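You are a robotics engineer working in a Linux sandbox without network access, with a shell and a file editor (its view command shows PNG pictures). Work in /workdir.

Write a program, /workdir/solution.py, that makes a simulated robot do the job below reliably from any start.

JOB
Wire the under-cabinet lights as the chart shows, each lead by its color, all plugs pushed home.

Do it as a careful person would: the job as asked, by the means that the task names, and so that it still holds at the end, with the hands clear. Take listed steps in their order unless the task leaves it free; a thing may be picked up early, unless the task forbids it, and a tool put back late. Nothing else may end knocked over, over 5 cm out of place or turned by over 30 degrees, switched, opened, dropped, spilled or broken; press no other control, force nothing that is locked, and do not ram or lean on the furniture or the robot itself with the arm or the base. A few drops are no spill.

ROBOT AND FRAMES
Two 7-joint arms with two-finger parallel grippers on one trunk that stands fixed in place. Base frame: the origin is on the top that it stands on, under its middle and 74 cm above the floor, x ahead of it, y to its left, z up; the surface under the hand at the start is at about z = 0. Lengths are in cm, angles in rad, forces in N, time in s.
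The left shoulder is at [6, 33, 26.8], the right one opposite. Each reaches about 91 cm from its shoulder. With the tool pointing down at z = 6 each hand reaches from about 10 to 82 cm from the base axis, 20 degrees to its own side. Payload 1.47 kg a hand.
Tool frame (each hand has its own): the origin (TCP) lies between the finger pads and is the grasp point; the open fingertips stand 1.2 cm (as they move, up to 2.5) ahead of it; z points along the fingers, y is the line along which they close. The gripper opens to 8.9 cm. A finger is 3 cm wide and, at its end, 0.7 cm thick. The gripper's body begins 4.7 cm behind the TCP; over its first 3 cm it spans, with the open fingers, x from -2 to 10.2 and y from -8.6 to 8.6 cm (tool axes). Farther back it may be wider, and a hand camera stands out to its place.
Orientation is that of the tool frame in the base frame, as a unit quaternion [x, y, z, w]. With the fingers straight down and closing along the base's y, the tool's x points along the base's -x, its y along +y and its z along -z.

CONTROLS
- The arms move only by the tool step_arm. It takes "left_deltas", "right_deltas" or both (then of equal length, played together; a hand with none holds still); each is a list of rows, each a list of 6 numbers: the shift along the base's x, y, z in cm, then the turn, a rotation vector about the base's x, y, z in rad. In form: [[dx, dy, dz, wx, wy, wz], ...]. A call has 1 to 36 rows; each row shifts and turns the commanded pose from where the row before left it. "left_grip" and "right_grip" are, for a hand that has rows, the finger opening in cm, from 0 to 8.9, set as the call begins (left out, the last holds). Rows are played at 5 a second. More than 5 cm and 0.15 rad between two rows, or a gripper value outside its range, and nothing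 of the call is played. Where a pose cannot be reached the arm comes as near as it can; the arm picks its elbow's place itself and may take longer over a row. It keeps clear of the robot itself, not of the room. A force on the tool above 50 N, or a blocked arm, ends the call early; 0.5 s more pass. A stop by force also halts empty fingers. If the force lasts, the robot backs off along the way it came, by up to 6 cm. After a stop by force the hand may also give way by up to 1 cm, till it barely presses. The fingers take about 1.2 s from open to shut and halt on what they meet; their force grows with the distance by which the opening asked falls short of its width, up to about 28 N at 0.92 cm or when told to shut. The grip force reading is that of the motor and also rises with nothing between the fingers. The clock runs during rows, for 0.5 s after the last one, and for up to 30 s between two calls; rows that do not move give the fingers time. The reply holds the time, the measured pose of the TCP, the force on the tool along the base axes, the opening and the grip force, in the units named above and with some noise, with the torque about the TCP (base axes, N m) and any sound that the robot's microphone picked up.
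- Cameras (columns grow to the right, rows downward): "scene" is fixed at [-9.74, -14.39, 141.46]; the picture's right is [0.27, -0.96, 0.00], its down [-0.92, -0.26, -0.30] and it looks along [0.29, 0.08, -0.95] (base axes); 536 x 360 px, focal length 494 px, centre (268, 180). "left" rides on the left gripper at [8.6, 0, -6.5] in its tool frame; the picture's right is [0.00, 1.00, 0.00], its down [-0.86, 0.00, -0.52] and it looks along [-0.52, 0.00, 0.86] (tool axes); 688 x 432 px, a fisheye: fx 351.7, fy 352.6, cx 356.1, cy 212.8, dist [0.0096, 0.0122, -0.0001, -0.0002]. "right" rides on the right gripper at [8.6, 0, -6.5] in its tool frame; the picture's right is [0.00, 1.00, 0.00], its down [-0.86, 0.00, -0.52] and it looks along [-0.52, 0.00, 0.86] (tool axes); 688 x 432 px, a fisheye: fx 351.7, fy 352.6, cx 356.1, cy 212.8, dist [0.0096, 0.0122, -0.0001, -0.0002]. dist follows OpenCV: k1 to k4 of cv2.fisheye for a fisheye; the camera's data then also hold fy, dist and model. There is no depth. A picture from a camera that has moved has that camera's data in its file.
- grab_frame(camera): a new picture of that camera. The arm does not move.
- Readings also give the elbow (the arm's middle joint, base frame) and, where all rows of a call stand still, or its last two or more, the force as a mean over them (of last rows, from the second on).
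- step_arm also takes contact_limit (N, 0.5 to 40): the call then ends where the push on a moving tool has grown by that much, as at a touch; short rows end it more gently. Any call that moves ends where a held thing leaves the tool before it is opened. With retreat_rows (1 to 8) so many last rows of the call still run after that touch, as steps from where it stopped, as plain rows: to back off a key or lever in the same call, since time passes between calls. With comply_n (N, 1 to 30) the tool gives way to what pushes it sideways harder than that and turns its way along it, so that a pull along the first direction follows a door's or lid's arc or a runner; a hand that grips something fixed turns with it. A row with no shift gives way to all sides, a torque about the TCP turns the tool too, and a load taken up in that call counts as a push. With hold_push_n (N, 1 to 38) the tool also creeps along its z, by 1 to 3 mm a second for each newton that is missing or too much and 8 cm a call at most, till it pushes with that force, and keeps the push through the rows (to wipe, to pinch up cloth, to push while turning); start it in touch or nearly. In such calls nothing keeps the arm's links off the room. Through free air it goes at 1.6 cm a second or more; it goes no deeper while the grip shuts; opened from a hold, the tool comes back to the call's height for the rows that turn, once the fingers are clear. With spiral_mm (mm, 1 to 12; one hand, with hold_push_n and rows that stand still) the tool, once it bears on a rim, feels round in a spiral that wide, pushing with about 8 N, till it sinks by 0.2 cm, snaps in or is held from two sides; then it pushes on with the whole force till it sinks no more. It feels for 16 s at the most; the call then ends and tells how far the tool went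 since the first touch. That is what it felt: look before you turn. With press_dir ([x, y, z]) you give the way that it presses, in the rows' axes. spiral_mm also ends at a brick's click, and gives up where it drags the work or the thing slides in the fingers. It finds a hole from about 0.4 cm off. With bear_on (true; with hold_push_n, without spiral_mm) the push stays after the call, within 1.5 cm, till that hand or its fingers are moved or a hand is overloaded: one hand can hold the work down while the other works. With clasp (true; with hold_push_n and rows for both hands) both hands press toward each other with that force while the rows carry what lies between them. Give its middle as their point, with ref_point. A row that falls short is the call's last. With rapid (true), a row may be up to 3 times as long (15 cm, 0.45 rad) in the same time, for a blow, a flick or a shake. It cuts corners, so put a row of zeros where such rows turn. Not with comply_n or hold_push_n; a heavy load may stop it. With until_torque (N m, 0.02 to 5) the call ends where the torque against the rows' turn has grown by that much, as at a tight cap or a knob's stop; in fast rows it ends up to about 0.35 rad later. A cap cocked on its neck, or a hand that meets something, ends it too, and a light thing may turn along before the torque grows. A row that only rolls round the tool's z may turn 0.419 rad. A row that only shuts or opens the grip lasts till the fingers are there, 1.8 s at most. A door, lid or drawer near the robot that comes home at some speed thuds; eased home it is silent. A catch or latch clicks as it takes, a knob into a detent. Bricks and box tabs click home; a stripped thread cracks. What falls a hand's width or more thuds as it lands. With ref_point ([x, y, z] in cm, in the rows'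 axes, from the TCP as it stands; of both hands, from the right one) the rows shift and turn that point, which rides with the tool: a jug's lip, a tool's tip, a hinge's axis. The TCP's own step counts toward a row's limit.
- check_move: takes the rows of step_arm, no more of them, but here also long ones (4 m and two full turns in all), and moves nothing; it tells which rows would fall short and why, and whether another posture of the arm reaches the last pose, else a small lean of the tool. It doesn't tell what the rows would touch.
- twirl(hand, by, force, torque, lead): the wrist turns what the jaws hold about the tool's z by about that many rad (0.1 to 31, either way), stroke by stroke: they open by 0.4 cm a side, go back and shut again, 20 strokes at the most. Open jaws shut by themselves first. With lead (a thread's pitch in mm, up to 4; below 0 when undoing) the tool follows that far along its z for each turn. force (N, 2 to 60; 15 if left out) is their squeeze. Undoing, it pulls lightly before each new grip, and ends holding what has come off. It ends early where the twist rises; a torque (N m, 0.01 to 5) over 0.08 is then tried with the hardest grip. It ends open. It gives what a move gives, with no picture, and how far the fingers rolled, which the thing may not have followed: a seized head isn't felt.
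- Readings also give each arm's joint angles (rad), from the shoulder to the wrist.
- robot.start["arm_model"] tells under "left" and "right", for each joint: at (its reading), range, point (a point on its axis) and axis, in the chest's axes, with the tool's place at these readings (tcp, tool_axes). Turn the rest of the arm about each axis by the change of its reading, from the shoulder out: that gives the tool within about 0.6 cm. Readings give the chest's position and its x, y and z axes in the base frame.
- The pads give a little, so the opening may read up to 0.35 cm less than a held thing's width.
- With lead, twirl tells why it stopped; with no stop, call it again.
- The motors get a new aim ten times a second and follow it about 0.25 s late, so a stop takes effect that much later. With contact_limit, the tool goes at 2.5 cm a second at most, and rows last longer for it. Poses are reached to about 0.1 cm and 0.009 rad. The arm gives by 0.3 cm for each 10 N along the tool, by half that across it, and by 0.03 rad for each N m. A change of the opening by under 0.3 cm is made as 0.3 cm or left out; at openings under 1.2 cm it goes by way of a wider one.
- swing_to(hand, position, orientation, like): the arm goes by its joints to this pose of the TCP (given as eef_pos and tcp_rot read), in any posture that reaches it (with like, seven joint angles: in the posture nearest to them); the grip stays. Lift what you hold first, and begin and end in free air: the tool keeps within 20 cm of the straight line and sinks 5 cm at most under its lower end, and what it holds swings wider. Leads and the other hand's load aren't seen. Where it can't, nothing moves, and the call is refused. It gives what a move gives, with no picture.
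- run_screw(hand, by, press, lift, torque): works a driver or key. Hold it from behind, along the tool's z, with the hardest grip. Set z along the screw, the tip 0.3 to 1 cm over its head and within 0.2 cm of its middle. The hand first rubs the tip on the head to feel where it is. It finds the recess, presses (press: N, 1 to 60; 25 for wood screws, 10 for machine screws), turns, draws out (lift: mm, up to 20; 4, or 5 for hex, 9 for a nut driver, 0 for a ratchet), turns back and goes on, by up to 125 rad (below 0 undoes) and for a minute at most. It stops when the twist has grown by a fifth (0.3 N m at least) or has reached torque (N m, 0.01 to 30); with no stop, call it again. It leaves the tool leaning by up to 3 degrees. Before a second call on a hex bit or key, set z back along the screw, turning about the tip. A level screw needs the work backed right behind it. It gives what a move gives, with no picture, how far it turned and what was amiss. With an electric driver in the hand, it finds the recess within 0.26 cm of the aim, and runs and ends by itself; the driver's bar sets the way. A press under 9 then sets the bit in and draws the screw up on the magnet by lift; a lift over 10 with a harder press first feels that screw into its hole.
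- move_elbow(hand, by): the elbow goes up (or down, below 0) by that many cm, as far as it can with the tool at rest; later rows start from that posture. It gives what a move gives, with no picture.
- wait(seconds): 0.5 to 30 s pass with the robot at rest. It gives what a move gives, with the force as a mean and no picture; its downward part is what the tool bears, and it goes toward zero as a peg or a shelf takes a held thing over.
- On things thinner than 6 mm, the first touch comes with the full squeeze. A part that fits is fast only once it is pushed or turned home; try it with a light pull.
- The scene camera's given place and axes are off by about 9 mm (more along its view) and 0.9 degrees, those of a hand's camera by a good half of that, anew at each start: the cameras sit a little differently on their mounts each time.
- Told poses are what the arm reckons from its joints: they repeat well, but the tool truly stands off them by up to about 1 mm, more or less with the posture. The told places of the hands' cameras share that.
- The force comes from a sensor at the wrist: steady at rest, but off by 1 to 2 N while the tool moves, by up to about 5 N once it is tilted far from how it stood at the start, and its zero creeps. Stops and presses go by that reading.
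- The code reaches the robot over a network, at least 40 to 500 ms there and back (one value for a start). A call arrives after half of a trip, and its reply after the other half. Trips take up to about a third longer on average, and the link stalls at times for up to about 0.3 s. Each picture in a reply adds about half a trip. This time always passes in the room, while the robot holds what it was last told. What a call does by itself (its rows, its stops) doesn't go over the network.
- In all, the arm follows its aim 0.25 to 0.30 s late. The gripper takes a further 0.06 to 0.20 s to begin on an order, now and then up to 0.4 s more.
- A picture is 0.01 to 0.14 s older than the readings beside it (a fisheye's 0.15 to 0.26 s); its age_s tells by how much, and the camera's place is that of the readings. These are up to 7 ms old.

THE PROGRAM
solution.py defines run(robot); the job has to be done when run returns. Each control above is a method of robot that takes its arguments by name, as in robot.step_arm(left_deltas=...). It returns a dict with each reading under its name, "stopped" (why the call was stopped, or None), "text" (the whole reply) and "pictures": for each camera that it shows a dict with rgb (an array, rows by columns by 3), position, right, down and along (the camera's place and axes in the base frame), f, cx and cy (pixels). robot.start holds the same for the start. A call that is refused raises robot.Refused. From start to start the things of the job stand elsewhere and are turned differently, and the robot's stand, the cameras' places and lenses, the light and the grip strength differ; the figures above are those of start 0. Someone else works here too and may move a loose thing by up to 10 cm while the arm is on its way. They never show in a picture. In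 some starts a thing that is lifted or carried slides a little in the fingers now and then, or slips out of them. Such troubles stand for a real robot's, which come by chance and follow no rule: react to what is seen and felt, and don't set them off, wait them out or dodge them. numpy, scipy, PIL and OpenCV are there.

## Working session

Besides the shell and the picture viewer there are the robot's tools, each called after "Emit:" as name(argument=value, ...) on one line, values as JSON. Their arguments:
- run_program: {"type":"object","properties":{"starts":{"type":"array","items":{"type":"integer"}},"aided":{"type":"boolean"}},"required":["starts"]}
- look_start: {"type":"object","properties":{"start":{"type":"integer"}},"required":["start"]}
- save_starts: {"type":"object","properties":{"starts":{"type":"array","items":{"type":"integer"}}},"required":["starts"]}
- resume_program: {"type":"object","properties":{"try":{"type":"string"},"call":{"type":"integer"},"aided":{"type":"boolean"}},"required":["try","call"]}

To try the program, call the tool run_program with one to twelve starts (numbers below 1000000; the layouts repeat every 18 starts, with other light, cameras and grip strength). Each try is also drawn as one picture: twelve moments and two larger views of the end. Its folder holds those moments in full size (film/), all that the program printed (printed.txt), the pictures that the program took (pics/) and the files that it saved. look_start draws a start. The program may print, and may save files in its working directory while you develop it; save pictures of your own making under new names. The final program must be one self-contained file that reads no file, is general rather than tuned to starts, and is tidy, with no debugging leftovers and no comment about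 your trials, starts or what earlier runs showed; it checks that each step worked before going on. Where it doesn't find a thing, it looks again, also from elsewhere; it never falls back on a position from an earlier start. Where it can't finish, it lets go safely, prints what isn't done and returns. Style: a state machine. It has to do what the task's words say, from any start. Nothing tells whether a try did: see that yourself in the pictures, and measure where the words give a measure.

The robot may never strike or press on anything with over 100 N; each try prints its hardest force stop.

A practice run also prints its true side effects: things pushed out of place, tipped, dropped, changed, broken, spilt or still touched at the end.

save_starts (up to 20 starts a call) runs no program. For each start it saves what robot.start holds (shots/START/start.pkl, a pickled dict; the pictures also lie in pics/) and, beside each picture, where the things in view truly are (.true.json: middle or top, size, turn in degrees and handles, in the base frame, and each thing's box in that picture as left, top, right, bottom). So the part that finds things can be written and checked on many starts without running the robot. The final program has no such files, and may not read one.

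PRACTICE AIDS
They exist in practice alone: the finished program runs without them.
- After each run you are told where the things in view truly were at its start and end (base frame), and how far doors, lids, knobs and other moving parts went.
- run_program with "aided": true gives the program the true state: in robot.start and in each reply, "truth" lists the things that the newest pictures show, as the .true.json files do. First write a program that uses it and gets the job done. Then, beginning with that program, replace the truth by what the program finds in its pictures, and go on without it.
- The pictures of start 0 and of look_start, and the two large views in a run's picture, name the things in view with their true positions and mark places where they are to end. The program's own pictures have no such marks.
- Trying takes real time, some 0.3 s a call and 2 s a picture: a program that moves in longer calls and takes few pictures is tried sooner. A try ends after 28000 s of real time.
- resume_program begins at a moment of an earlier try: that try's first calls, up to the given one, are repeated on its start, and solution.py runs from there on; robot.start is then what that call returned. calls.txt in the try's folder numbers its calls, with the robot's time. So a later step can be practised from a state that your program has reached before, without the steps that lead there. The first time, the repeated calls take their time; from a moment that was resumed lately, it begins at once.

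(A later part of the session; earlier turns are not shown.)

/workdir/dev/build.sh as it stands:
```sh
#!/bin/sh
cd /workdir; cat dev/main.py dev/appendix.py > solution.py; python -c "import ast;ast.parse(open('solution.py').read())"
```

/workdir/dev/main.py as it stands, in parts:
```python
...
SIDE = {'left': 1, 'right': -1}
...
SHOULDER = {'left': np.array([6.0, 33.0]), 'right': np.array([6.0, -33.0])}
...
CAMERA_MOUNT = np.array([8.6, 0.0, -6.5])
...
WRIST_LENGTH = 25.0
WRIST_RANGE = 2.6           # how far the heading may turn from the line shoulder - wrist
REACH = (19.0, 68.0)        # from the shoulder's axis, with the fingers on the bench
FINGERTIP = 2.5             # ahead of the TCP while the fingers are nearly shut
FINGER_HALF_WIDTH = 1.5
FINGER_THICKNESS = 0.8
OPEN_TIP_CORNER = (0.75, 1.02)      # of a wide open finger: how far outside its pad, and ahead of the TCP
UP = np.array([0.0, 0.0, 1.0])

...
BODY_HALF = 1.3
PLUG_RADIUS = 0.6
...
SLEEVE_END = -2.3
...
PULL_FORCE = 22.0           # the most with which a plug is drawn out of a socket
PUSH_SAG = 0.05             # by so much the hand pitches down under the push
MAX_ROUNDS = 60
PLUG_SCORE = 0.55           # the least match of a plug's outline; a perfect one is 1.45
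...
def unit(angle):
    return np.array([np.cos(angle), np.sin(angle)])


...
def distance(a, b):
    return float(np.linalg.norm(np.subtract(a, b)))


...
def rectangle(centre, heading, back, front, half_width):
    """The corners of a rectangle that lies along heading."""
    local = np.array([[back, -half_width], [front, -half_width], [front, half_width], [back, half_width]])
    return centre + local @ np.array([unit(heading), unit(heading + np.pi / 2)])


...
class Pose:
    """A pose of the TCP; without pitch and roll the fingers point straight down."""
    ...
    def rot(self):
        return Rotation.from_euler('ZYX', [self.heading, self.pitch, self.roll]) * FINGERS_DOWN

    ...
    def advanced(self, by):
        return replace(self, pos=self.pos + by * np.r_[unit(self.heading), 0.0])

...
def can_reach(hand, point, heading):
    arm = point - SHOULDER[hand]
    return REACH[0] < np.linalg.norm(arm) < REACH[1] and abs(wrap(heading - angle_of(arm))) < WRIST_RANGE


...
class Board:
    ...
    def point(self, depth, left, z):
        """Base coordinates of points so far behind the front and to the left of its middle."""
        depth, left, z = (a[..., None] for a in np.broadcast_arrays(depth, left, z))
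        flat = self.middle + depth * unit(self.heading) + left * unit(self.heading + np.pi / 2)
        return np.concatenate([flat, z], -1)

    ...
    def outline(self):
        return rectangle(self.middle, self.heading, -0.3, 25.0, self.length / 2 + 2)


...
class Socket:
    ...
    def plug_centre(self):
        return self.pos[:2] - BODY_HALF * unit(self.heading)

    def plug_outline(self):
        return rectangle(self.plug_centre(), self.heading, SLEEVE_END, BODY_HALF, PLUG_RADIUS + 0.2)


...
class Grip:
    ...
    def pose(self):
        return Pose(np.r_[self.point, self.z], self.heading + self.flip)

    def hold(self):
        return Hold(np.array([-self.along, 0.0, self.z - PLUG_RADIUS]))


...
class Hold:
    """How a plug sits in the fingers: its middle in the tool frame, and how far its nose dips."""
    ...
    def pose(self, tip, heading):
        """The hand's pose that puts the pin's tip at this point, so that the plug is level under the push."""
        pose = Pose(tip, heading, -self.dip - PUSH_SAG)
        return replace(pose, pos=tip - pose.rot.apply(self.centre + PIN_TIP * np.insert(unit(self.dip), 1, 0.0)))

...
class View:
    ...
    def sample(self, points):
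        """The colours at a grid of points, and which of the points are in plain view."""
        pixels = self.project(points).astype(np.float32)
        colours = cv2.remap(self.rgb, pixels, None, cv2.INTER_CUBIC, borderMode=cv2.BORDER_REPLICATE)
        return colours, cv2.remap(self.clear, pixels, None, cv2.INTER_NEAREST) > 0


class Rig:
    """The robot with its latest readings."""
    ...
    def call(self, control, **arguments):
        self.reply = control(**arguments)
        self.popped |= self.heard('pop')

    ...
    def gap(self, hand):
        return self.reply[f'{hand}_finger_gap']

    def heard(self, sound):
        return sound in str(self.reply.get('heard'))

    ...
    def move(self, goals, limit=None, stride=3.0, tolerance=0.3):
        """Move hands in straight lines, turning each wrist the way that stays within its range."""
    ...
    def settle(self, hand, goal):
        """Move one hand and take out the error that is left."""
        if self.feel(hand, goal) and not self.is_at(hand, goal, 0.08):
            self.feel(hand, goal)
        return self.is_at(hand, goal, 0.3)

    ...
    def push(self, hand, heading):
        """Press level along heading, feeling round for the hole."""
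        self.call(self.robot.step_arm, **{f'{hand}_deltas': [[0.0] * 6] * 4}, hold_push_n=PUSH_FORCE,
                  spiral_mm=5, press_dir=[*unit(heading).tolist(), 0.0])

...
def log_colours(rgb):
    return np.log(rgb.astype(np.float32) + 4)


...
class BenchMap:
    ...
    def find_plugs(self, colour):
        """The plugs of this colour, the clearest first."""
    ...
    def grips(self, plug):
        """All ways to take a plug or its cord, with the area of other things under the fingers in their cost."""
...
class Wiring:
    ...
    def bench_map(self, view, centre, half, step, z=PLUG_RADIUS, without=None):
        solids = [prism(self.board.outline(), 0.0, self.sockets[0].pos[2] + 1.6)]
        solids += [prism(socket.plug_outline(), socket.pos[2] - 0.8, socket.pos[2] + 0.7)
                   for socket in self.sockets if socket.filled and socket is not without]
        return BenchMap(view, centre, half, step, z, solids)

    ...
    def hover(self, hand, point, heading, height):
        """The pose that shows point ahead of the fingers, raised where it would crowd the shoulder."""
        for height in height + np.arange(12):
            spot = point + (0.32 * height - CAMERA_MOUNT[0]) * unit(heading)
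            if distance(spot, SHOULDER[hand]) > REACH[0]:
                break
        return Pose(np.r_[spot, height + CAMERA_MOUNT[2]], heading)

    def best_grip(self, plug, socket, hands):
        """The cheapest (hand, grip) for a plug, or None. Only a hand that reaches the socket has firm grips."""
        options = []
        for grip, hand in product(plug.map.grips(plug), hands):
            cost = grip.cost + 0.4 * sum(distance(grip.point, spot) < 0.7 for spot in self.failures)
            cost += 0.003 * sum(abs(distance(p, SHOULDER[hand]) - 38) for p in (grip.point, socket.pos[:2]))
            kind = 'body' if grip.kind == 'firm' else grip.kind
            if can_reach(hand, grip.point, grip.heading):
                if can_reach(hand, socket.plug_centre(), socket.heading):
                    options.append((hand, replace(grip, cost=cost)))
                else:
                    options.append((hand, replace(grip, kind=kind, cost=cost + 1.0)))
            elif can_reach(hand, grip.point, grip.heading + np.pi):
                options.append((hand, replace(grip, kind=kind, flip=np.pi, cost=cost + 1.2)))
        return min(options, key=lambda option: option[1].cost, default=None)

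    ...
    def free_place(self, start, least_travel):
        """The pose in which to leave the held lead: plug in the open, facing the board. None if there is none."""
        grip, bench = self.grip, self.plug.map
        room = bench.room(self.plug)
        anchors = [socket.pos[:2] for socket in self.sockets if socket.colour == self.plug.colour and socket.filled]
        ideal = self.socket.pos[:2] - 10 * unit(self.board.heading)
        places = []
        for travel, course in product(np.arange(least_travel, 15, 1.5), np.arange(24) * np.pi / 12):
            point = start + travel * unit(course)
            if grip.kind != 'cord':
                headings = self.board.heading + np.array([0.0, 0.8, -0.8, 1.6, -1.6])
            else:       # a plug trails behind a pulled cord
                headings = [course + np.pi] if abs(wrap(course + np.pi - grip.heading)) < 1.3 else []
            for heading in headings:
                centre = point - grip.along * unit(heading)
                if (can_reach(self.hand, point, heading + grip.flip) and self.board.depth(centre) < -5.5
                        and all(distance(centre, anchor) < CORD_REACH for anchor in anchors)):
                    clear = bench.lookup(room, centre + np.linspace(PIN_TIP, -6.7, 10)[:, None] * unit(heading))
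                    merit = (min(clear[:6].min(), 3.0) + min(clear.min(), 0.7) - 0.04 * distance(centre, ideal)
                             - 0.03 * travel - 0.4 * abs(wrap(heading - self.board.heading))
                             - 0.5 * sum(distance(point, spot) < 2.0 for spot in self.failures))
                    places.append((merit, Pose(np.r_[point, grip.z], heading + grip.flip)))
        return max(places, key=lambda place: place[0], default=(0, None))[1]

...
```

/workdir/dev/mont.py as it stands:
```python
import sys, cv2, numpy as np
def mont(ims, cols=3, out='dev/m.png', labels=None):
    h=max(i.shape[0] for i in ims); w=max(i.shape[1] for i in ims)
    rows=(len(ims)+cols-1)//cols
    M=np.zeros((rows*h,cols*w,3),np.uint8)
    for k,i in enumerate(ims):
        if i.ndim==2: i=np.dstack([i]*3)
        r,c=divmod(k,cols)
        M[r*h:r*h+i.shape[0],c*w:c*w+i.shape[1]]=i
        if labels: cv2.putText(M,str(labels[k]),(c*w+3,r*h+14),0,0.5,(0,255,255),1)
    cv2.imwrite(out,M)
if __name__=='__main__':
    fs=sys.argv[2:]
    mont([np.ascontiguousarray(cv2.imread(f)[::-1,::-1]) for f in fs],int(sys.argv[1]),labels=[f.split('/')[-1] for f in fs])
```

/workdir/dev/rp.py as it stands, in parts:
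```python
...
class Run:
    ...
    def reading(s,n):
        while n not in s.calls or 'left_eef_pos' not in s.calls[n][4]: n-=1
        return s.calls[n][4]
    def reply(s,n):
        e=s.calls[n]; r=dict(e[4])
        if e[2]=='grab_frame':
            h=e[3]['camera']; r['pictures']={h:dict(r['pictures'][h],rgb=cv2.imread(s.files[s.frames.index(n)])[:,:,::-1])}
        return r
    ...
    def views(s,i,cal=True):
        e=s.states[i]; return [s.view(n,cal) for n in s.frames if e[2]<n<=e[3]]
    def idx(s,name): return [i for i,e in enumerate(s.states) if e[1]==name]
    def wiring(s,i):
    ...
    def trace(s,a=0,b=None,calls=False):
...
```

```bash
cd /workdir; cp dev/main.py dev/main_v012.py
python - <<'E'
import sys; sys.path.insert(0,'dev')
from rp import *
def tp(r,n,c):
    return [(t['centre'],t['yaw'],t['tilt']) for t in r.calls[n][4].get('truth') or [] if t['name']==c+' plug']
r=Run('012_start20')
i=r.idx('put_down')[0]; r.trace(i-4,i+1,True); print(r.states[i-2][5]['hold'])
c=r.states[i][5]['plug']['colour']
for n in r.frames:
    if r.states[i-3][2]<n<=r.states[i+1][3]: print(n,tp(r,n,c))
for n in range(r.states[i-1][2]+1,r.states[i-1][3]+1):
    if 'spiral_mm' in r.calls[n][3]: print(r.calls[n][4]['text'][-330:])
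i=r.idx('pull_clear')[0]; r.trace(i-3,i+3,False)
E
```

```text
36 approach [175-177] grasp left yellow [28.2   9.03] h4.97 sc1.15 ->y0.1 firm -0.6 z2.70 c0.12
      176 428.9 [27.24, 12.49, 10.14] gap 4.51 F [-0.4, -0.5, 0.2]  
37 grasp [177-181] carry 
      178 431.9 [27.25, 12.5, 10.15] gap 2.24 F [-0.4, -0.6, 0.5]  
      179 435.2 [28.09, 9.67, 6.5] gap 2.24 F [-0.1, -0.5, 0.2]  
      180 438.4 [28.05, 9.74, 2.66] gap 2.24 F [-0.5, -0.4, 0.4]  
      181 441.2 [28.06, 9.74, 2.67] gap 1.25 F [-0.7, -0.6, 0.3]  
38 carry [181-184] push_home 
      182 444.7 [28.08, 9.75, 8.07] gap 1.25 F [-0.3, -0.5, -0.1]  
      183 451.1 [36.38, 0.12, 7.89] gap 1.25 F [-0.4, -0.3, 0.0]  
39 push_home [184-190] put_down 
      185 454.2 [36.65, 0.24, 4.96] gap 1.25 F [-0.3, -0.6, 0.3]  
      186 456.4 [38.62, 0.05, 4.91] gap 1.25 F [-0.6, -0.6, 0.0]  
      187 457.9 [38.66, 0.21, 5.02] gap 1.25 F [-0.4, -0.6, -0.1]  
      188 475.8 [39.75, 0.08, 5.13] gap 1.25 F [-5.8, -0.3, -12.8]  
      189 478.3 [39.53, 0.09, 5.73] gap 1.25 F [9.7, 1.8, -14.1]  
      190 479.8 [39.28, 0.04, 5.81] gap 1.25 F [-2.8, 1.7, -1.1] stopped in row 2 (left hand): the force on the tool changed  
40 put_down [190-198] survey 
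      191 482.1 [36.93, 0.06, 5.78] gap 1.25 F [-0.4, -0.6, -0.1]  
      192 483.9 [36.93, 0.05, 6.51] gap 1.25 F [-0.3, -0.5, 0.0]  
      193 488.8 [34.64, 8.7, 6.54] gap 1.25 F [-0.4, -0.8, -0.3]  
      194 491.9 [34.59, 8.66, 3.25] gap 1.25 F [-0.9, -0.8, 0.7] stopped in row 11 (left hand): the force on the tool changed 
      195 494.1 [34.59, 8.66, 3.25] gap 2.43 F [-0.4, -0.7, 0.1]  
      196 496.5 [34.61, 8.68, 5.67] gap 2.43 F [-0.5, -0.9, 0.0]  
      197 498.8 [34.61, 8.68, 5.67] gap 4.51 F [-0.7, -0.9, 0.0]  
      198 500.9 [34.55, 8.62, 11.01] gap 4.51 F [-0.6, -0.7, 0.1]  
{'centre': array([0.83, 0.  , 1.98]), 'dip': np.float64(0.06500000000000009)}
184 [([41.1, 24.5, 3.2], -90.0, 90), ([37.3, 0.1, 6.0], -90.0, 89)]
200 [([41.1, 24.5, 3.2], -90.0, 90), ([35.5, 8.7, 0.6], -106.0, 90)]
201 [([41.1, 24.5, 3.2], -90.0, 90), ([35.5, 8.7, 0.6], -106.0, 90)]
nt angles: [-0.682, -0.492, -0.075, 2.41, -0.03, 1.222, -0.744]
right_elbow: [-1.41, -27.49, 55.1]
left joints allow a turn about the tool's z of: [4.712, -2.094]
the left tool went since the first touch: [0.36, -0.02, 0.19]
chest position: [0.0, 0.01, 26.78]
chest axes: [[1.0, 0.0, -0.0002], [0.0, 1.0, 0.0], [0.0002, 0.0, 1.0]]
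56 survey [256-259] approach right blue [ 36.8  -18.49] h0.26 sc1.21 ->y-4.1 firm -0.7 z3.05 c0.73
57 approach [259-261] grasp right blue [ 36.8  -18.49] h0.26 sc1.21 ->y-4.1 cord -3.8 z2.65 c1.80
58 grasp [261-265] pull_clear 
59 pull_clear [265-270] survey 
60 survey [270-273] approach right blue [ 31.9  -21.44] h0.91 sc1.18 ->y-4.1 firm -0.6 z2.70 c0.06
61 approach [273-275] grasp right blue [ 31.9  -21.44] h0.91 sc1.18 ->y-4.1 firm -0.6 z2.70 c0.06
```

```bash
cd /workdir; cat > dev/hs.py <<'E'
"hold estimate vs truth, push results"
import sys; sys.path.insert(0,'dev')
from rp import *
def holds(d):
    r=Run(d)
    for i in r.idx('carry'):
        e=r.states[i]; N=[n for n in r.frames if e[2]<n<=e[3]]
        if not N: continue
        w=r.wiring(i); w.rig.reply=r.reading(N[0]); pose=w.rig.pose(w.hand); nom=w.grip.hold()
        T=[t for t in r.calls[N[0]][4].get('truth') or [] if t['name']==w.plug.colour+' plug']
        T=min(T,key=lambda t:distance(t['centre'],pose.pos),default=None)
        tr=None if T is None else Hold(pose.rot.inv().apply(np.array(T['centre'])-pose.pos),np.radians(90-T['tilt'])-pose.pitch)
        yield r,i,N[0],w,nom,tr
tip=lambda h:h.centre+2.3*np.array([np.cos(h.dip),0,np.sin(h.dip)])
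if __name__=='__main__':
  for d in sys.argv[1:]:
    E=[]
    for r,i,n,w,nom,tr in holds(d):
        nx=r.states[i+1]; res=''
        if nx[1]=='push_home':
            for k in range(nx[2]+1,nx[3]+1):
                if 'spiral_mm' in r.calls[k][3]: res=f"{r.calls[k][4].get('heard')} {r.calls[k][4]['time_s']-r.reading(k-1)['time_s']:.1f}s"
        if tr is None: continue
        if w.hold: E.append(np.r_[tip(w.hold)-tip(tr),np.degrees(w.hold.dip-tr.dip)])
        if not res.startswith('snap') or float(res.split()[1][:-1])>7 or abs(E[-1][2])>.17 or distance(tr.centre,nom.centre)>.45:
            print('  ',i,n,w.hand[0],w.plug.colour[:3],'gap',w.rig.gap(w.hand),'true-nom',tr.centre-nom.centre,round(np.degrees(tr.dip)),'err',E[-1] if w.hold else None,nx[1],res)
    E=np.array(E); print(d,'sock',np.mean([s.pos for s in w.sockets],0)[[0,2]],'err',np.median(E,0),E.std(0))
E
python dev/hs.py 012_start19 012_start23 012_start25 012_start29 012_start20 012_start21 012_start24 012_start26
```

```text
   13 85 r gre gap 1.23 true-nom [-0.06 -0.05 -0.08] 0 err [0.03 0.05 0.19 0.77] push_home snap 5.4s
   38 185 l blu gap 1.23 true-nom [ 0.07  0.02 -0.09] 0 err [ 0.02 -0.02  0.25  0.94] push_home snap 5.0s
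   48 224 l yel gap 1.23 true-nom [ 0.14  0.01 -0.1 ] 0 err [-0.07 -0.01  0.25  0.71] push_home snap 4.3s
012_start19 sock [42.51  3.19] err [ 0.05  0.    0.1  -0.15] [0.05 0.05 0.1  0.62]
   48 223 l yel gap 1.24 true-nom [ 0.16  0.02 -0.02] -4 err [-0.12 -0.02  0.1  -0.22] push_home snap 8.7s
012_start23 sock [42.44  3.29] err [-0.09 -0.02  0.08 -0.38] [0.04 0.07 0.07 0.5 ]
   8 65 l red gap 1.24 true-nom [0.12 0.13 0.01] 0 err [-0.14 -0.1   0.25  0.71] push_home snap 3.7s
   33 162 l bla gap 1.24 true-nom [ 0.02  0.08 -0.09] 0 err [-0.16 -0.05  0.23  0.48] push_home snap 4.4s
   38 182 l blu gap 1.24 true-nom [0.52 0.14 0.02] 0 err [-0.17 -0.14  0.22  0.59] push_home snap 3.7s
   48 221 l yel gap 1.24 true-nom [ 0.23  0.14 -0.12] -1 err [-0.25 -0.14  0.23  1.02] push_home snap 6.7s
012_start25 sock [42.48  3.18] err [-0.15 -0.04  0.14 -0.31] [0.11 0.06 0.1  0.8 ]
   18 119 r red gap 1.22 true-nom [ 0.12 -0.01 -0.08] 0 err [-0.    0.07  0.04  0.25] push_home snap 12.0s
012_start29 sock [42.44  3.25] err [-0.04  0.06  0.03  0.14] [0.06 0.03 0.08 0.67]
   38 184 l yel gap 1.25 true-nom [ 0.22  0.02 -0.16] 4 err [ 0.01 -0.02  0.03 -0.37] push_home None 17.9s
012_start20 sock [42.43  3.2 ] err [ 0.02  0.01  0.01 -0.37] [0.05 0.05 0.04 0.27]
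012_start21 sock [42.44  3.24] err [-0.1  -0.02  0.   -0.38] [0.05 0.03 0.06 0.56]
   13 85 r gre gap 1.24 true-nom [ 0.29 -0.08  0.11] 0 err [ 0.01  0.11 -0.06 -0.32] push_home snap 13.1s
   38 182 r blu gap 1.24 true-nom [ 0.05 -0.06  0.02] 0 err [ 0.03  0.09  0.11 -0.09] push_home snap 9.2s
   43 201 l yel gap 1.24 true-nom [ 0.12  0.02 -0.08] 1 err [-0.08  0.04  0.09 -0.75] push_home snap 8.8s
   56 251 r blu gap 1.24 true-nom [ 0.11 -0.03  0.04] -1 err [ 0.05  0.07  0.11 -0.35] push_home None 17.6s
   58 259 r blu gap 1.24 true-nom [ 0.02 -0.07  0.21] 7 err [-0.01  0.05  0.14  0.19] put_down 
012_start24 sock [42.51  3.23] err [-0.01  0.07  0.09 -0.55] [0.03 0.03 0.07 0.39]
   23 126 r blu gap 1.24 true-nom [ 0.1  -0.09  0.03] 0 err [0.01 0.15 0.08 0.37] push_home None 3.7s
   25 134 r blu gap 1.24 true-nom [ 0.02 -0.05 -0.08] -3 err [-0.07  0.06  0.23  0.64] push_home snap 6.7s
012_start26 sock [42.47  3.17] err [ 0.01  0.06  0.08 -0.04] [0.08 0.05 0.09 0.72]
```

```bash
cd /workdir; python - <<'E'
import sys; sys.path.insert(0,'dev')
from rp import *
r=Run('012_start26')
for i in r.idx('grasp'):
    e=r.states[i]
    if e[4]=='survey':
        r.trace(i-1,i); h=e[5]['hand']
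        print('      ',[(n,r.calls[n][4][h+'_eef_pos'][2],r.calls[n][4][h+'_finger_gap'],'STOP' if r.calls[n][4]['stopped'] else '') for n in range(e[2]+1,e[3]-3)])
        n=[k for k in r.frames if k<=e[2]][-1]; print('      ',[(t['centre'],t['yaw'],t['tilt']) for t in r.calls[n][4]['truth'] if t['name']==e[5]['plug']['colour']+' plug'])
r=Run('012_start24')
for i in r.idx('grasp'):
    e=r.states[i]
    if e[4]=='survey':
        r.trace(i-1,i); h=e[5]['hand']
        print('      ',[(n,r.calls[n][4][h+'_eef_pos'][2],r.calls[n][4][h+'_finger_gap'],'STOP' if r.calls[n][4]['stopped'] else '') for n in range(e[2]+1,e[3]-3)])
        for n in [k for k in r.frames if k<=e[2]][-1:]+[k for k in r.frames if k>e[2]][:2]: print('      ',n,[(t['centre'],t['yaw'],t['tilt']) for t in r.calls[n][4]['truth'] if t['name']==e[5]['plug']['colour']+' plug'])
i=r.idx('reseat')[0]; print(r.states[i][5]['socket']); r.trace(i,i+1,True)
E
```

```text
28 approach [144-146] grasp right green [ 25.4  -28.05] h5.96 sc1.19 ->y-30.6 firm -0.6 z2.70 c0.06
       [(147, 18.04, 2.23, ''), (148, 8.06, 2.23, '')]
       [([27.3, -22.2, 0.6], -107.0, 90), ([25.5, -27.9, 0.6], -107.0, 90)]
51 approach [233-235] grasp right green [ 25.4  -28.05] h5.96 sc1.21 ->y-30.6 firm -0.6 z2.70 c0.46
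       [(236, 17.98, 2.23, ''), (237, 8.42, 2.23, '')]
       [([27.3, -22.2, 0.6], -107.0, 90), ([25.5, -27.9, 0.6], -107.0, 90)]
59 approach [264-266] grasp right green [ 26.4  -30.28] h5.21 sc1.27 ->y-30.6 firm -0.6 z2.70 c0.06
       [(267, 10.1, 2.23, ''), (268, 6.48, 2.23, ''), (269, 4.51, 2.23, '')]
       [([41.1, -21.1, 3.3], -90.0, 88), ([26.5, -30.3, 0.6], -151.0, 90)]
62 approach [276-278] grasp right green [ 26.4  -30.36] h5.21 sc1.18 ->y-30.6 firm -0.6 z2.70 c0.46
       [(279, 10.21, 2.23, ''), (280, 6.51, 2.23, ''), (281, 4.82, 2.23, '')]
       [([41.1, -21.1, 3.3], -90.0, 88), ([26.5, -30.3, 0.6], -151.0, 90)]
65 approach [288-290] grasp right green [ 26.4  -30.35] h5.21 sc1.21 ->y-30.6 firm -1.4 z2.70 c0.46
       [(291, 10.8, 1.84, ''), (292, 6.49, 1.84, ''), (293, 6.51, 1.84, ''), (294, 5.6, 1.84, '')]
       [([41.1, -21.1, 3.3], -90.0, 88), ([26.5, -30.3, 0.6], -151.0, 90)]
68 approach [301-303] grasp right green [ 26.4  -30.34] h5.21 sc1.26 ->y-30.6 firm -0.6 z2.70 c0.86
       [(304, 10.1, 2.23, ''), (305, 6.53, 2.23, ''), (306, 4.85, 2.23, '')]
       [([41.1, -21.1, 3.3], -90.0, 88), ([26.5, -30.3, 0.6], -151.0, 90)]
71 approach [313-315] grasp right green [ 26.4 -30.3] h5.21 sc1.25 ->y-30.6 firm -1.4 z2.70 c0.86
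       [(316, 11.03, 1.84, ''), (317, 6.49, 1.84, ''), (318, 6.49, 1.84, ''), (319, 5.74, 1.84, '')]
       [([41.1, -21.1, 3.3], -90.0, 88), ([26.5, -30.3, 0.6], -151.0, 90)]
46 approach [211-213] grasp right red [37.2 -5.8] h0.61 sc1.24 ->y-18.1 firm -0.6 z2.70 c0.01
       [(214, 10.09, 2.24, ''), (215, 6.52, 2.24, ''), (216, 3.31, 2.24, 'STOP')]
       213 [([41.1, -8.3, 3.2], -90.0, 89), ([37.2, -5.7, 0.6], -55.0, 90)]
       222 [([41.0, -8.4, 3.1], -87.0, 93), ([37.8, -5.7, 0.6], -53.0, 90)]
       223 [([41.0, -8.4, 3.1], -87.0, 93), ([37.8, -5.7, 0.6], -53.0, 90)]
{'pos': array([42.52, -8.37,  3.23]), 'heading': -0.003320564370749013, 'colour': 'red', 'filled': False, 'redone': True}
67 reseat [288-295] carry 
      289 649.0 [40.16, -8.4, 11.0] gap 4.52 F [0.0, 0.2, -0.2]  
      290 651.0 [40.16, -8.4, 11.0] gap 2.24 F [-0.2, 0.1, -0.5]  
      291 652.8 [40.27, -8.38, 9.1] gap 2.24 F [-0.2, 0.0, -0.3]  
      292 655.8 [40.16, -8.36, 5.3] gap 2.24 F [-0.2, 0.1, -0.5]  
      293 658.0 [40.15, -8.36, 5.29] gap 1.24 F [-0.5, 0.1, -0.4]  
      294 660.3 [38.71, -8.33, 5.27] gap 1.24 F [0.1, 0.2, -0.4]  pop
      295 662.4 [36.09, -8.38, 5.24] gap 1.24 F [0.1, 0.1, -0.6]  
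```

```bash
cd /workdir; cat > dev/ps.py <<'E'
import sys,re; sys.path.insert(0,'dev')
from hs import *
REL=np.array([32.5,22.5,12.3,8.1,3.9,-.3,-10,-18.9,-23.1,-32.5])
rows=[]
for d in sys.argv[1:]:
    for r,i,n,w,nom,tr in holds(d):
        nx=r.states[i+1]
        if nx[1]!='push_home' or tr is None: continue
        yc=round(np.mean([s.pos[1] for s in w.sockets])-REL.mean()); ys=(yc+REL)[np.abs(yc+REL-w.socket.pos[1]).argmin()]
        for k in range(nx[2]+1,nx[3]+1):
            if 'spiral_mm' in r.calls[k][3]:
                q=r.calls[k][4]; w.rig.reply=r.reading(k-1); p=w.rig.pose(w.hand); t=p.pos+p.rot.apply(tip(tr))
                w.rig.reply=q; p2=w.rig.pose(w.hand)
                went=re.search(r'first touch: (.*)',q['text'])
                rows.append((q['time_s']-r.reading(k-1)['time_s'],d[-7:],k,w.hand[0],round(distance(p.pos[:2],SHOULDER[w.hand])),np.array([t[1]-ys,t[2]-3.2]),np.degrees([p.pitch+tr.dip,p2.pitch-p.pitch,p.heading,p2.heading]).round(),went and went.group(1),q.get('heard'),np.array(r.reading(k-1)[w.hand+'_joint angles'])[[1,2,3,5]]))
rows.sort(key=lambda x:-x[0])
for x in rows[:13]: print(round(x[0],1),*x[1:])
A=np.array([x[5] for x in rows[13:]]); print(len(rows),'rest',A.mean(0),A.std(0),A.min(0),A.max(0),np.mean([x[6] for x in rows[13:]],0))
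E
python dev/ps.py 012_start19 012_start23 012_start25 012_start29 012_start20 012_start21 012_start24 012_start26; python dev/ps.py 011_start22 011_start28 | sed -n '1,3p;$p'
python - <<'E'
import sys; sys.path.insert(0,'dev')
from rp import *
r=Run('012_start26')
for n in (145,148,265,268,269,292,294):
    q=r.calls[n][4]; print(n,q['right_eef_pos'],q['right_joint angles'],q['right_elbow'],q['text'].split('\n')[-1][:200])
r=Run('011_start28')
for n in (137,140,141):
    q=r.calls[n][4]; print(n,q['right_eef_pos'],q['right_joint angles'],q['right_elbow'])
E
```

```text
17.9 start20 188 l 46 [0.09 0.09] [-2.  2. -0.  1.] [0.36, -0.02, 0.19] None [0.36 0.81 2.31 0.59]
17.6 start24 254 r 44 [0.13 0.16] [-2.  1. -0.  0.] [0.46, 0.07, 0.44] None [0.2  0.34 2.37 0.57]
13.1 start24 88 r 34 [ 0.06 -0.04] [-2.  7. -0.  0.] [0.97, -0.11, 0.34] snap [-0.11  0.53  2.76  0.45]
12.0 start29 123 r 41 [0.09 0.14] [-3.  5. -0.  1.] [0.92, -0.03, 0.24] snap [-0.37  1.95  2.46  0.57]
9.2 start24 185 r 34 [0.02 0.15] [-3.  5. -0. -2.] [0.88, 0.06, 0.18] snap [-0.11  0.34  2.77  0.43]
8.8 start24 204 l 47 [0.1  0.15] [-3.  5.  0. -2.] [0.88, 0.06, 0.2] snap [0.34 0.69 2.28 0.6 ]
8.7 start23 226 l 36 [-0.12  0.17] [-3.  3.  0. -0.] [0.76, -0.01, 0.09] snap [-0.01  0.33  2.64  0.54]
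7.0 start20 129 r 34 [0.13 0.07] [-2.  4.  0. -0.] [0.9, 0.03, 0.16] snap [-0.1   0.59  2.75  0.45]
6.7 start25 224 l 40 [-0.21  0.21] [-4.  5. -0. -0.] [0.89, 0.07, 0.17] snap [-0.21  2.06  2.52  0.51]
6.7 start26 137 r 37 [-0.02  0.22] [-3.  6. -0.  0.] [0.96, -0.03, 0.16] snap [-0.06  1.84  2.62  0.52]
6.7 start21 87 r 33 [0.01 0.04] [-3.  4.  0. -0.] [0.86, 0.04, 0.16] snap [-0.17  0.84  2.78  0.44]
6.2 start21 145 l 45 [-0.08  0.05] [-2.  4. -0. -0.] [0.86, 0.0, 0.17] snap [-0.29  2.54  2.32  0.57]
5.4 start19 88 r 35 [0.03 0.16] [-3.  8.  0. -0.] [1.28, 0.02, -0.11] snap [-0.17  1.29  2.71  0.44]
84 rest [-0.    0.06] [0.07 0.09] [-0.23 -0.17] [0.14 0.23] [-2.51  4.34 -0.07  0.  ]
14.5 start28 148 r 28 [0.03 0.2 ] [-1.  9. -0.  1.] [0.87, -0.07, 0.37] None [-1.47 -1.44  2.79  1.51]
5.3 start28 68 r 34 [0.05 0.07] [-1.  4. -0.  0.] [0.9, -0.02, 0.09] snap [-0.06  0.4   2.7   0.49]
5.2 start28 129 r 44 [0.05 0.13] [-0.  3. -0.  0.] [0.79, 0.02, 0.07] snap [0.26 0.61 2.35 0.6 ]
19 rest [0.07 0.06] [0.06 0.09] [-0.04 -0.07] [0.14 0.17] [-0.17  4.17  0.    0.  ]
145 [24.38, -27.66, 18.04] [-2.178, 1.26, 2.574, 2.908, -0.539, 1.464, 1.157] [-6.81, -56.39, 40.0] chest axes: [[1.0, 0.0, 0.0], [0.0, 1.0, 0.0], [0.0, 0.0, 1.0]]
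148 [24.77, -27.75, 8.06] [-2.618, 0.888, 2.745, 3.15, -0.396, 0.881, 0.82] [-10.0, -44.6, 49.0] chest axes: [[1.0, 0.0, 0.0], [0.0, 1.0, 0.0], [0.0, 0.0, 1.0]]
265 [24.62, -27.1, 10.09] [-2.459, 1.005, 2.623, 3.105, -0.506, 1.035, 1.735] [-9.72, -49.1, 46.29] chest axes: [[1.0, 0.0, 0.0], [0.0, 1.0, 0.0], [0.0, 0.0, 1.0]]
268 [26.08, -29.78, 6.48] [-2.723, 0.747, 2.719, 3.143, -0.419, 0.744, 1.492] [-8.09, -41.6, 51.6] chest axes: [[1.0, 0.0, 0.0], [0.0, 1.0, 0.0], [0.0, 0.0, 1.0]]
269 [26.12, -29.72, 4.51] [-2.761, 0.609, 2.765, 3.161, -0.382, 0.595, 1.466] [-5.12, -39.5, 53.6] chest axes: [[1.0, 0.0, 0.0], [0.0, 1.0, 0.0], [0.0, 0.0, 1.0]]
292 [25.6, -29.1, 6.49] [-2.709, 0.768, 2.758, 3.156, -0.394, 0.754, 1.518] [-8.5, -41.8, 51.31] chest axes: [[1.0, 0.0, 0.0], [0.0, 1.0, 0.0], [0.0, 0.0, 1.0]]
294 [25.78, -29.03, 5.6] [-2.73, 0.695, 2.768, 3.159, -0.365, 0.677, 1.487] [-7.0, -40.8, 52.51] chest axes: [[1.0, 0.0, 0.0], [0.0, 1.0, 0.0], [0.0, 0.0, 1.0]]
137 [23.42, -24.79, 18.07] [0.237, -1.108, 0.182, 2.948, 0.171, 1.292, 0.387] [-17.51, -37.7, 44.5]
140 [23.83, -24.85, 6.56] [1.3, -1.436, -1.234, 3.075, -1.23, 1.456, 1.353] [3.11, -62.1, 32.5]
141 [23.91, -24.83, 2.65] [1.323, -1.34, -1.464, 3.084, -1.454, 1.346, 1.391] [4.12, -61.8, 34.02]
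```

```bash
cd /workdir; grep -n "^25[0-3]" runs/012_start24/calls.txt | cut -c1-150; cat > dev/exp1.py <<'E'

import re
np.set_printoptions(precision=2, suppress=True, linewidth=200)
def run(robot):
    rig=Rig(robot); h='right'; sock=np.array([42.4,-4.1,3.2]); global PUSH_SAG
    def truth():
        T=robot.grab_frame(camera=h)['truth']; p=rig.pose(h)
        t=min((t for t in T if t['name']=='blue plug'),key=lambda t:distance(t['centre'],p.pos))
        return Hold(p.rot.inv().apply(np.array(t['centre'])-p.pos)*[1,0,1],np.radians(90-t['tilt'])-p.pitch)
    Z=[[0.]*6]
    for mode in ('spiral','rows','comply'):
      for PUSH_SAG in (0.05,0.0):
        out=[]
        for dy,dz in ((0,-.3),(.12,-.15),(0,0),(.12,.15),(0,.3)):
            hold=truth(); at=lambda g:hold.pose(sock+[-g,dy,dz],0.)
            rig.settle(h,at(.45)); t0=rig.reply['time_s']
            if mode=='spiral': rig.push(h,0.)
            elif mode=='rows': rig.call(robot.step_arm,right_deltas=[[.12,0,0,0,0,0]]*24,contact_limit=26)
            else: rig.call(robot.step_arm,right_deltas=[[.12,0,0,0,0,0]]*24,contact_limit=26,comply_n=3)
            q=rig.reply; p=rig.pose(h)
            out.append(f"{dz:+.2f}:{'S' if rig.heard('snap') else '-'} {q['time_s']-t0:.0f}s x{p.pos[0]-at(-1).pos[0]:+.1f} p{np.degrees(p.pitch-at(0).pitch):.0f} F{np.linalg.norm(q['right_contact_force']):.0f}")
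            rig.move({h:rig.pose(h).advanced(-1.8)},25,.25); rig.move({h:at(2.0)})
            if not 1<rig.gap(h)<1.8: print('lost',out); return
        print(mode,PUSH_SAG,' | '.join(out),hold.centre,round(np.degrees(hold.dip)))
E
cat dev/main.py dev/exp1.py > solution.py
```

```text
250:250 554.3 s step_arm
251:251 554.3 s grab_frame
252:252 556.4 s step_arm
253:253 558.2 s step_arm
```

Emit:
resume_program(try="012_start24", call=252, aided=true)

```text
start 24: the program ran to its end; ended at 881 s after 157 calls; force stops 0; side effects: ucl blue lead a is still touched; picture: runs/013_start24/film.png
truly, at the start (base frame, cm): yellow lead middle [15.9, 21.8, 0.3]; yellow plug middle [27.5, 24.1, 0.6], turned -93.0 degrees; yellow plug middle [27.2, 18.1, 0.6], turned -93.0 degrees; black lead middle [26.0, 14.3, 0.3]; black plug middle [37.5, 17.2, 0.6], turned -92.0 degrees; black plug middle [37.3, 11.2, 0.6], turned -92.0 degrees; red lead middle [21.5, -4.3, 0.3]; red plug middle [31.8, 0.9, 0.6], turned -79.0 degrees; red plug middle [33.5, -4.8, 0.6], turned -79.0 degrees; blue lead middle [17.5, -10.7, 0.4]; blue plug middle [28.7, -14.6, 0.6], turned -123.0 degrees; blue plug middle [25.2, -19.3, 0.6], turned -124.0 degrees; green lead middle [23.7, -41.4, 0.3]; green plug middle [34.3, -36.3, 0.6], turned -79.0 degrees; green plug middle [35.4, -42.2, 0.6], turned -79.0 degrees; wiring chart middle [70.9, -8.0, 13.3], turned -90.0 degrees
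truly, at the end (base frame, cm): yellow lead middle [31.4, 12.4, 2.0]; yellow plug middle [41.1, 24.5, 3.2], turned -90.0 degrees; yellow plug middle [41.1, 0.1, 3.2], turned -92.0 degrees; black lead middle [30.0, 9.0, 1.6]; black plug middle [41.1, 14.5, 3.2], turned -90.0 degrees; black plug middle [41.1, 4.3, 3.2], turned -90.0 degrees; red lead middle [31.5, -15.4, 1.6]; red plug middle [40.9, -8.4, 3.2], turned -88.0 degrees; red plug middle [41.1, -18.0, 3.2], turned -91.0 degrees; blue lead middle [29.7, -16.5, 1.8]; blue plug middle [37.7, -4.2, 3.9], turned -90.0 degrees; blue plug middle [41.1, -26.9, 3.2], turned -91.0 degrees; green lead middle [29.9, -35.7, 1.7]; green plug middle [41.1, -31.1, 3.2], turned -90.0 degrees; green plug middle [41.1, -40.5, 3.3], turned -90.0 degrees; wiring chart middle [70.9, -8.0, 13.3], turned -90.0 degrees
spiral 0.05 -0.30:S 5s x+0.3 p7 F1 | -0.15:S 5s x+0.4 p7 F1 | +0.00:S 4s x+0.2 p6 F1 | +0.15:S 4s x+0.3 p6 F2 | +0.30:S 4s x+0.3 p5 F2 [ 0.8  -0.    2.47] -8
spiral 0.0 -0.30:S 6s x+0.2 p4 F1 | -0.15:S 6s x+0.3 p6 F2 | +0.00:S 4s x+0.1 p4 F2 | +0.15:S 5s x+0.2 p5 F1 | +0.30:S 4s x+0.2 p4 F2 [ 0.74 -0.    2.41] -10
rows 0.05 -0.30:- 5s x-0.8 p2 F2 | -0.15:- 4s x-0.8 p1 F5 | +0.00:S 5s x+0.1 p0 F1 | +0.15:S 5s x+0.0 p1 F3 | +0.30:S 5s x+0.1 p1 F3 [ 0.59 -0.    2.39] -12
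rows 0.0 -0.30:- 4s x-0.8 p0 F2 | -0.15:- 4s x-0.8 p1 F2 | +0.00:S 6s x+0.1 p1 F2 | +0.15:S 6s x+0.1 p1 F4 | +0.30:S 5s x+0.1 p2 F25 [ 0.56 -0.    2.58] -16
comply 0.05 -0.30:- 5s x-0.7 p5 F2 | -0.15:S 5s x+0.2 p3 F21 | +0.00:S 5s x+0.1 p2 F22 | +0.15:S 6s x+0.1 p2 F23 | +0.30:S 5s x+0.1 p2 F23 [ 0.35 -0.    2.68] -13
comply 0.0 -0.30:- 5s x-0.7 p4 F2 | -0.15:S 5s x+0.1 p3 F19 | +0.00:S 5s x+0.1 p2 F22 | +0.15:S 5s x+0.1 p2 F23 | +0.30:S 5s x+0.1 p3 F22 [ 0.4  -0.    2.69] -12
```

```bash
cd /workdir; cat > dev/mv.py <<'E'
"plugs that moved between frames with no hand near the bench"
import sys; sys.path.insert(0,'dev')
from rp import *
for d in sys.argv[1:]:
    r=Run(d); known={}; last=0; out=[]
    for n,c in r.calls.items():
        q=c[4]
        if 'left_eef_pos' in q and min(q['left_eef_pos'][2],q['right_eef_pos'][2])<8.3: known={}
        T=[t for t in q.get('truth') or [] if not t['name'].endswith('lead')]
        names={t['name'] for t in T}
        for nm in names:
            P=[np.array(t['centre']) for t in T if t['name']==nm]; K=known.setdefault(nm,[])
            for p in P:
                if all(distance(p,k)>.5 for k in K):
                    if len(K)>=(2 if 'plug' in nm else 1): out.append((n,nm,p.tolist(),[k.tolist() for k in K])); K.clear(); K+=P
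                    else: K.append(p)
    print(d,out[:4])
E
python dev/mv.py 011_start19 011_start22 011_start28 012_start19 012_start23 012_start25 012_start29 012_start20 012_start21 012_start24 012_start26 010_start0 010_start3
```

```text
011_start19 []
011_start22 []
011_start28 []
012_start19 []
012_start23 []
012_start25 []
012_start29 []
012_start20 []
012_start21 []
012_start24 []
012_start26 []
010_start0 []
010_start3 [(136, 'green plug', [34.0, -31.6, 0.6], [[41.1, -21.1, 3.2], [33.3, -31.0, 0.6]]), (236, 'blue plug', [33.6, 8.7, 0.8], [[34.1, 6.2, 0.8], [41.1, -16.9, 3.3]]), (270, 'blue plug', [35.8, 6.2, 8.7], [[35.7, 6.2, 0.9], [41.1, -16.9, 3.2]]), (271, 'blue plug', [33.6, 18.5, 20.9], [[35.8, 6.2, 8.7], [41.1, -16.9, 3.2]])]
```

View /workdir/runs/012_start26/film.png

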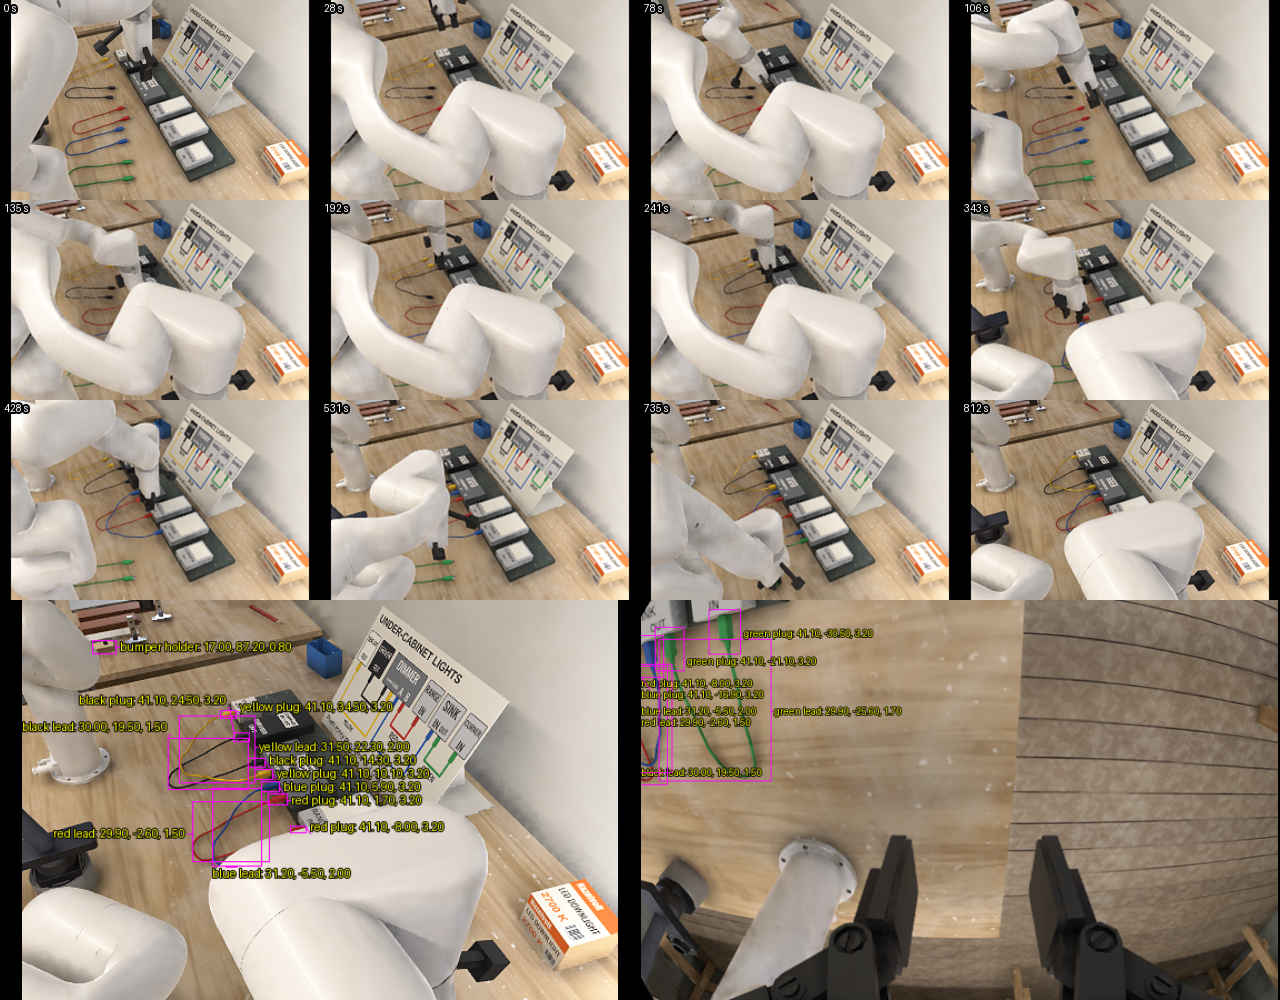

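```bash
cd /workdir; cat > dev/creep.py <<'E'
import sys; sys.path.insert(0,'dev')
from rp import *
def patch(v,s):
    a,b=np.meshgrid(np.arange(-3.2,0.5,.025),np.arange(-1.4,1.41,.025),indexing='ij')
    P=s.plug_centre()+np.dstack([a,b])@[unit(s.heading),unit(s.heading+np.pi/2)]
    return log_colours(v.sample(np.dstack([P,np.full(a.shape,s.pos[2]+.3)]))[0])
def shift(ref,now):
    m=cv2.matchTemplate(now,ref[24:-24,24:-24],cv2.TM_CCOEFF_NORMED); i,j=np.unravel_index(m.argmax(),m.shape)
    return (24-i)*.025,(j-24)*.025,m.max()
for d in sys.argv[1:]:
    r=Run(d); ref={}; A=[]
    for i in r.idx('survey'):
        V=r.views(i); w=r.wiring(i-1)
        if not V or w.misses: continue
        for k,s in enumerate(w.sockets):
            if not s.filled: ref.pop(k,None); continue
            v=min(V,key=lambda v:distance(v.eye,s.pos)); p=patch(v,s)
            if k in ref:
                x=shift(ref[k],p); A.append(x)
                if abs(x[0])>.08 or x[2]<.85: print('   ',i,k,s.colour,np.array(x),[(t['centre'],t['yaw'],t['tilt']) for t in v.truth if t['name']==s.colour+' plug' and abs(t['centre'][1]-s.pos[1])<1])
            else: ref[k]=p
    A=np.array(A); print(d,len(A),A.mean(0),A.std(0))
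E
python dev/creep.py 012_start19 012_start23 012_start25 012_start29 012_start20 012_start21 012_start24 012_start26
```

```text
012_start19 36 [ 0.02 -0.    0.97] [0.02 0.02 0.02]
012_start23 36 [-0.01  0.    0.98] [0.03 0.03 0.01]
012_start25 36 [0.01 0.   0.98] [0.01 0.02 0.01]
    40 0 yellow [ 0.1  -0.03  0.96] [([41.1, 34.5, 3.2], -90.0, 90)]
    40 5 red [0.1  0.   0.96] [([41.1, 1.7, 3.2], -90.0, 90)]
    50 3 yellow [0.1  0.03 0.92] [([41.1, 10.1, 3.2], -90.0, 89)]
012_start29 36 [ 0.02 -0.03  0.96] [0.04 0.04 0.01]
    51 5 red [ 0.12 -0.43  0.77] [([41.1, -8.3, 3.2], -90.0, 89)]
    56 5 red [ 0.08 -0.48  0.76] [([41.1, -8.3, 3.2], -89.0, 90)]
012_start20 51 [ 0.01 -0.03  0.96] [0.03 0.09 0.04]
012_start21 36 [ 0.01 -0.01  0.98] [0.02 0.03 0.01]
    35 8 green [0.1  0.03 0.98] [([41.1, -31.1, 3.2], -90.0, 90)]
    48 5 red [-0.08 -0.3   0.79] [([41.0, -8.4, 3.1], -87.0, 93)]
    53 5 red [ 0.2  -0.1   0.82] [([40.9, -8.4, 3.2], -89.0, 90)]
    60 5 red [ 0.2  -0.23  0.82] [([40.9, -8.4, 3.2], -88.0, 90)]
012_start24 53 [ 0.   -0.01  0.97] [0.05 0.06 0.04]
012_start26 102 [0.01 0.02 0.97] [0.03 0.02 0.01]
```

```bash
cd /workdir; cat > dev/ed.py <<'E'
s=open('/workdir/dev/main.py').read()
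def rep(a,b,n=1):
    global s
    assert s.count(a)==n,(s.count(a),a)
    s=s.replace(a,b)
def between(a,b,new):
    global s
    i=s.index(a); j=s.index(b,i)
    s=s[:i]+new+s[j:]
def save(): open('/workdir/dev/main.py','w').write(s)
E
python - <<'E'
import sys; sys.path.insert(0,'dev')
from ed import *
rep("REACH = (19.0, 68.0)        # from the shoulder's axis, with the fingers on the bench\n","SHOULDER_Z = 26.8\nREACH = (21.5, 68.0)        # from the shoulder to the wrist\n")
rep("FINGER_THICKNESS = 0.8\n","FINGER_THICKNESS = 0.8\nKNUCKLE_THICKNESS = 1.7     # of a finger at the height of the sockets, with its tip on the bench\n")
rep("PUSH_SAG = 0.05             # by so much the hand pitches down under the push\n","")
rep("puts the pin's tip at this point, so that the plug is level under the push.","holds the plug level with the tip of its pin at this point.")
rep("-self.dip - PUSH_SAG","-self.dip")
rep("""            if distance(spot, SHOULDER[hand]) > REACH[0]:
                break
        return Pose(np.r_[spot, height + CAMERA_MOUNT[2]], heading)
""","""            pose = Pose(np.r_[spot, height + CAMERA_MOUNT[2]], heading)
            if distance(pose.pos + WRIST_LENGTH * UP, np.r_[SHOULDER[hand], SHOULDER_Z]) > REACH[0]:
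                break
        return pose
""")
rep("""    def plug_outline(self):
        return rectangle(self.plug_centre(), self.heading, SLEEVE_END, BODY_HALF, PLUG_RADIUS + 0.2)
""","""    def plug_outline(self, cord=0.0):
        return rectangle(self.plug_centre(), self.heading, SLEEVE_END - cord, BODY_HALF, PLUG_RADIUS + 0.2)
""")
rep('''    def best_grip(self''','''    def crowding(self, grip):
        """The area by which the knuckles would reach over the board, or over a seated plug and its stiff cord."""
        knuckles = rectangle(grip.point, grip.heading, -FINGER_HALF_WIDTH, FINGER_HALF_WIDTH,
                             grip.opening / 2 + KNUCKLE_THICKNESS).astype(np.float32)
        raised = [self.board.outline()] + [socket.plug_outline(2.7) for socket in self.sockets if socket.filled]
        return sum(cv2.intersectConvexConvex(knuckles, outline.astype(np.float32))[0] for outline in raised)

    def best_grip(self''')
rep("""            cost = grip.cost + 0.4 * sum(distance(grip.point, spot) < 0.7 for spot in self.failures)
""","""            cost = grip.cost + 3.0 * self.crowding(grip)
            cost += 0.5 * sum(distance(grip.point, spot) < 1.0 for spot in self.failures)
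""")
rep("""        places = []
        for travel""","""        takers = [hand for hand in SIDE if can_reach(hand, self.socket.plug_centre(), self.socket.heading)]
        places = []
        for travel""")
rep("""                             - 0.5 * sum(distance(point, spot) < 2.0 for spot in self.failures))
""","""                             - 0.5 * sum(distance(point, spot) < 2.0 for spot in self.failures)
                             + 2.0 * any(can_reach(hand, centre - 2 * unit(heading), heading) for hand in takers))
""")
save()
E
sh dev/build.sh; python - <<'E'
import sys; sys.path.insert(0,'dev')
from rp import *
for d,i in (('012_start24',46),('012_start26',28),('012_start26',59)):
    r=Run(d); w=r.wiring(i); v=r.views(i)[0]; w.failures=[]
    m=w.bench_map(v,w.plug.centre,(12,12),.06); p=min(m.find_plugs(w.plug.colour),key=lambda p:distance(p.centre,w.plug.centre))
    print(w.best_grip(p,w.socket,SIDE),[round(w.crowding(g),2) for g in m.grips(p)][:14])
E
```

```text
('right', Grip(kind='body', point=array([38.78, -4.65]), heading=np.float64(0.6135987755982988), along=2.0, opening=1.8, z=2.7, cost=np.float64(1.3395720615512225), flip=0.0)) [3.08, 2.53, 2.85, 2.8, 2.64, 2.44, 1.07, 0.31, 0.01, 2.59, 0.04, 0.59, 0.08, 0.0]
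('left', Grip(kind='body', point=array([ 24.83, -27.76]), heading=np.float64(5.991385919380436), along=-0.6, opening=2.2, z=2.7, cost=np.float64(1.1825827129862838), flip=0.0)) [0.0, 0.0, 0.0, 0.0, 0.0, 0.0, 0.0, 0.0, 0.0, 0.0, 0.0, 0.0, 0.0, 0.0]
('left', Grip(kind='body', point=array([ 26.06, -29.69]), heading=np.float64(5.205987755982989), along=-0.6, opening=2.2, z=2.7, cost=np.float64(1.1892300528508273), flip=0.0)) [0.0, 0.0, 0.0, 0.0, 0.0, 0.0, 0.0, 0.0, 0.0, 0.0, 0.0, 0.0, 0.0, 0.0]
```

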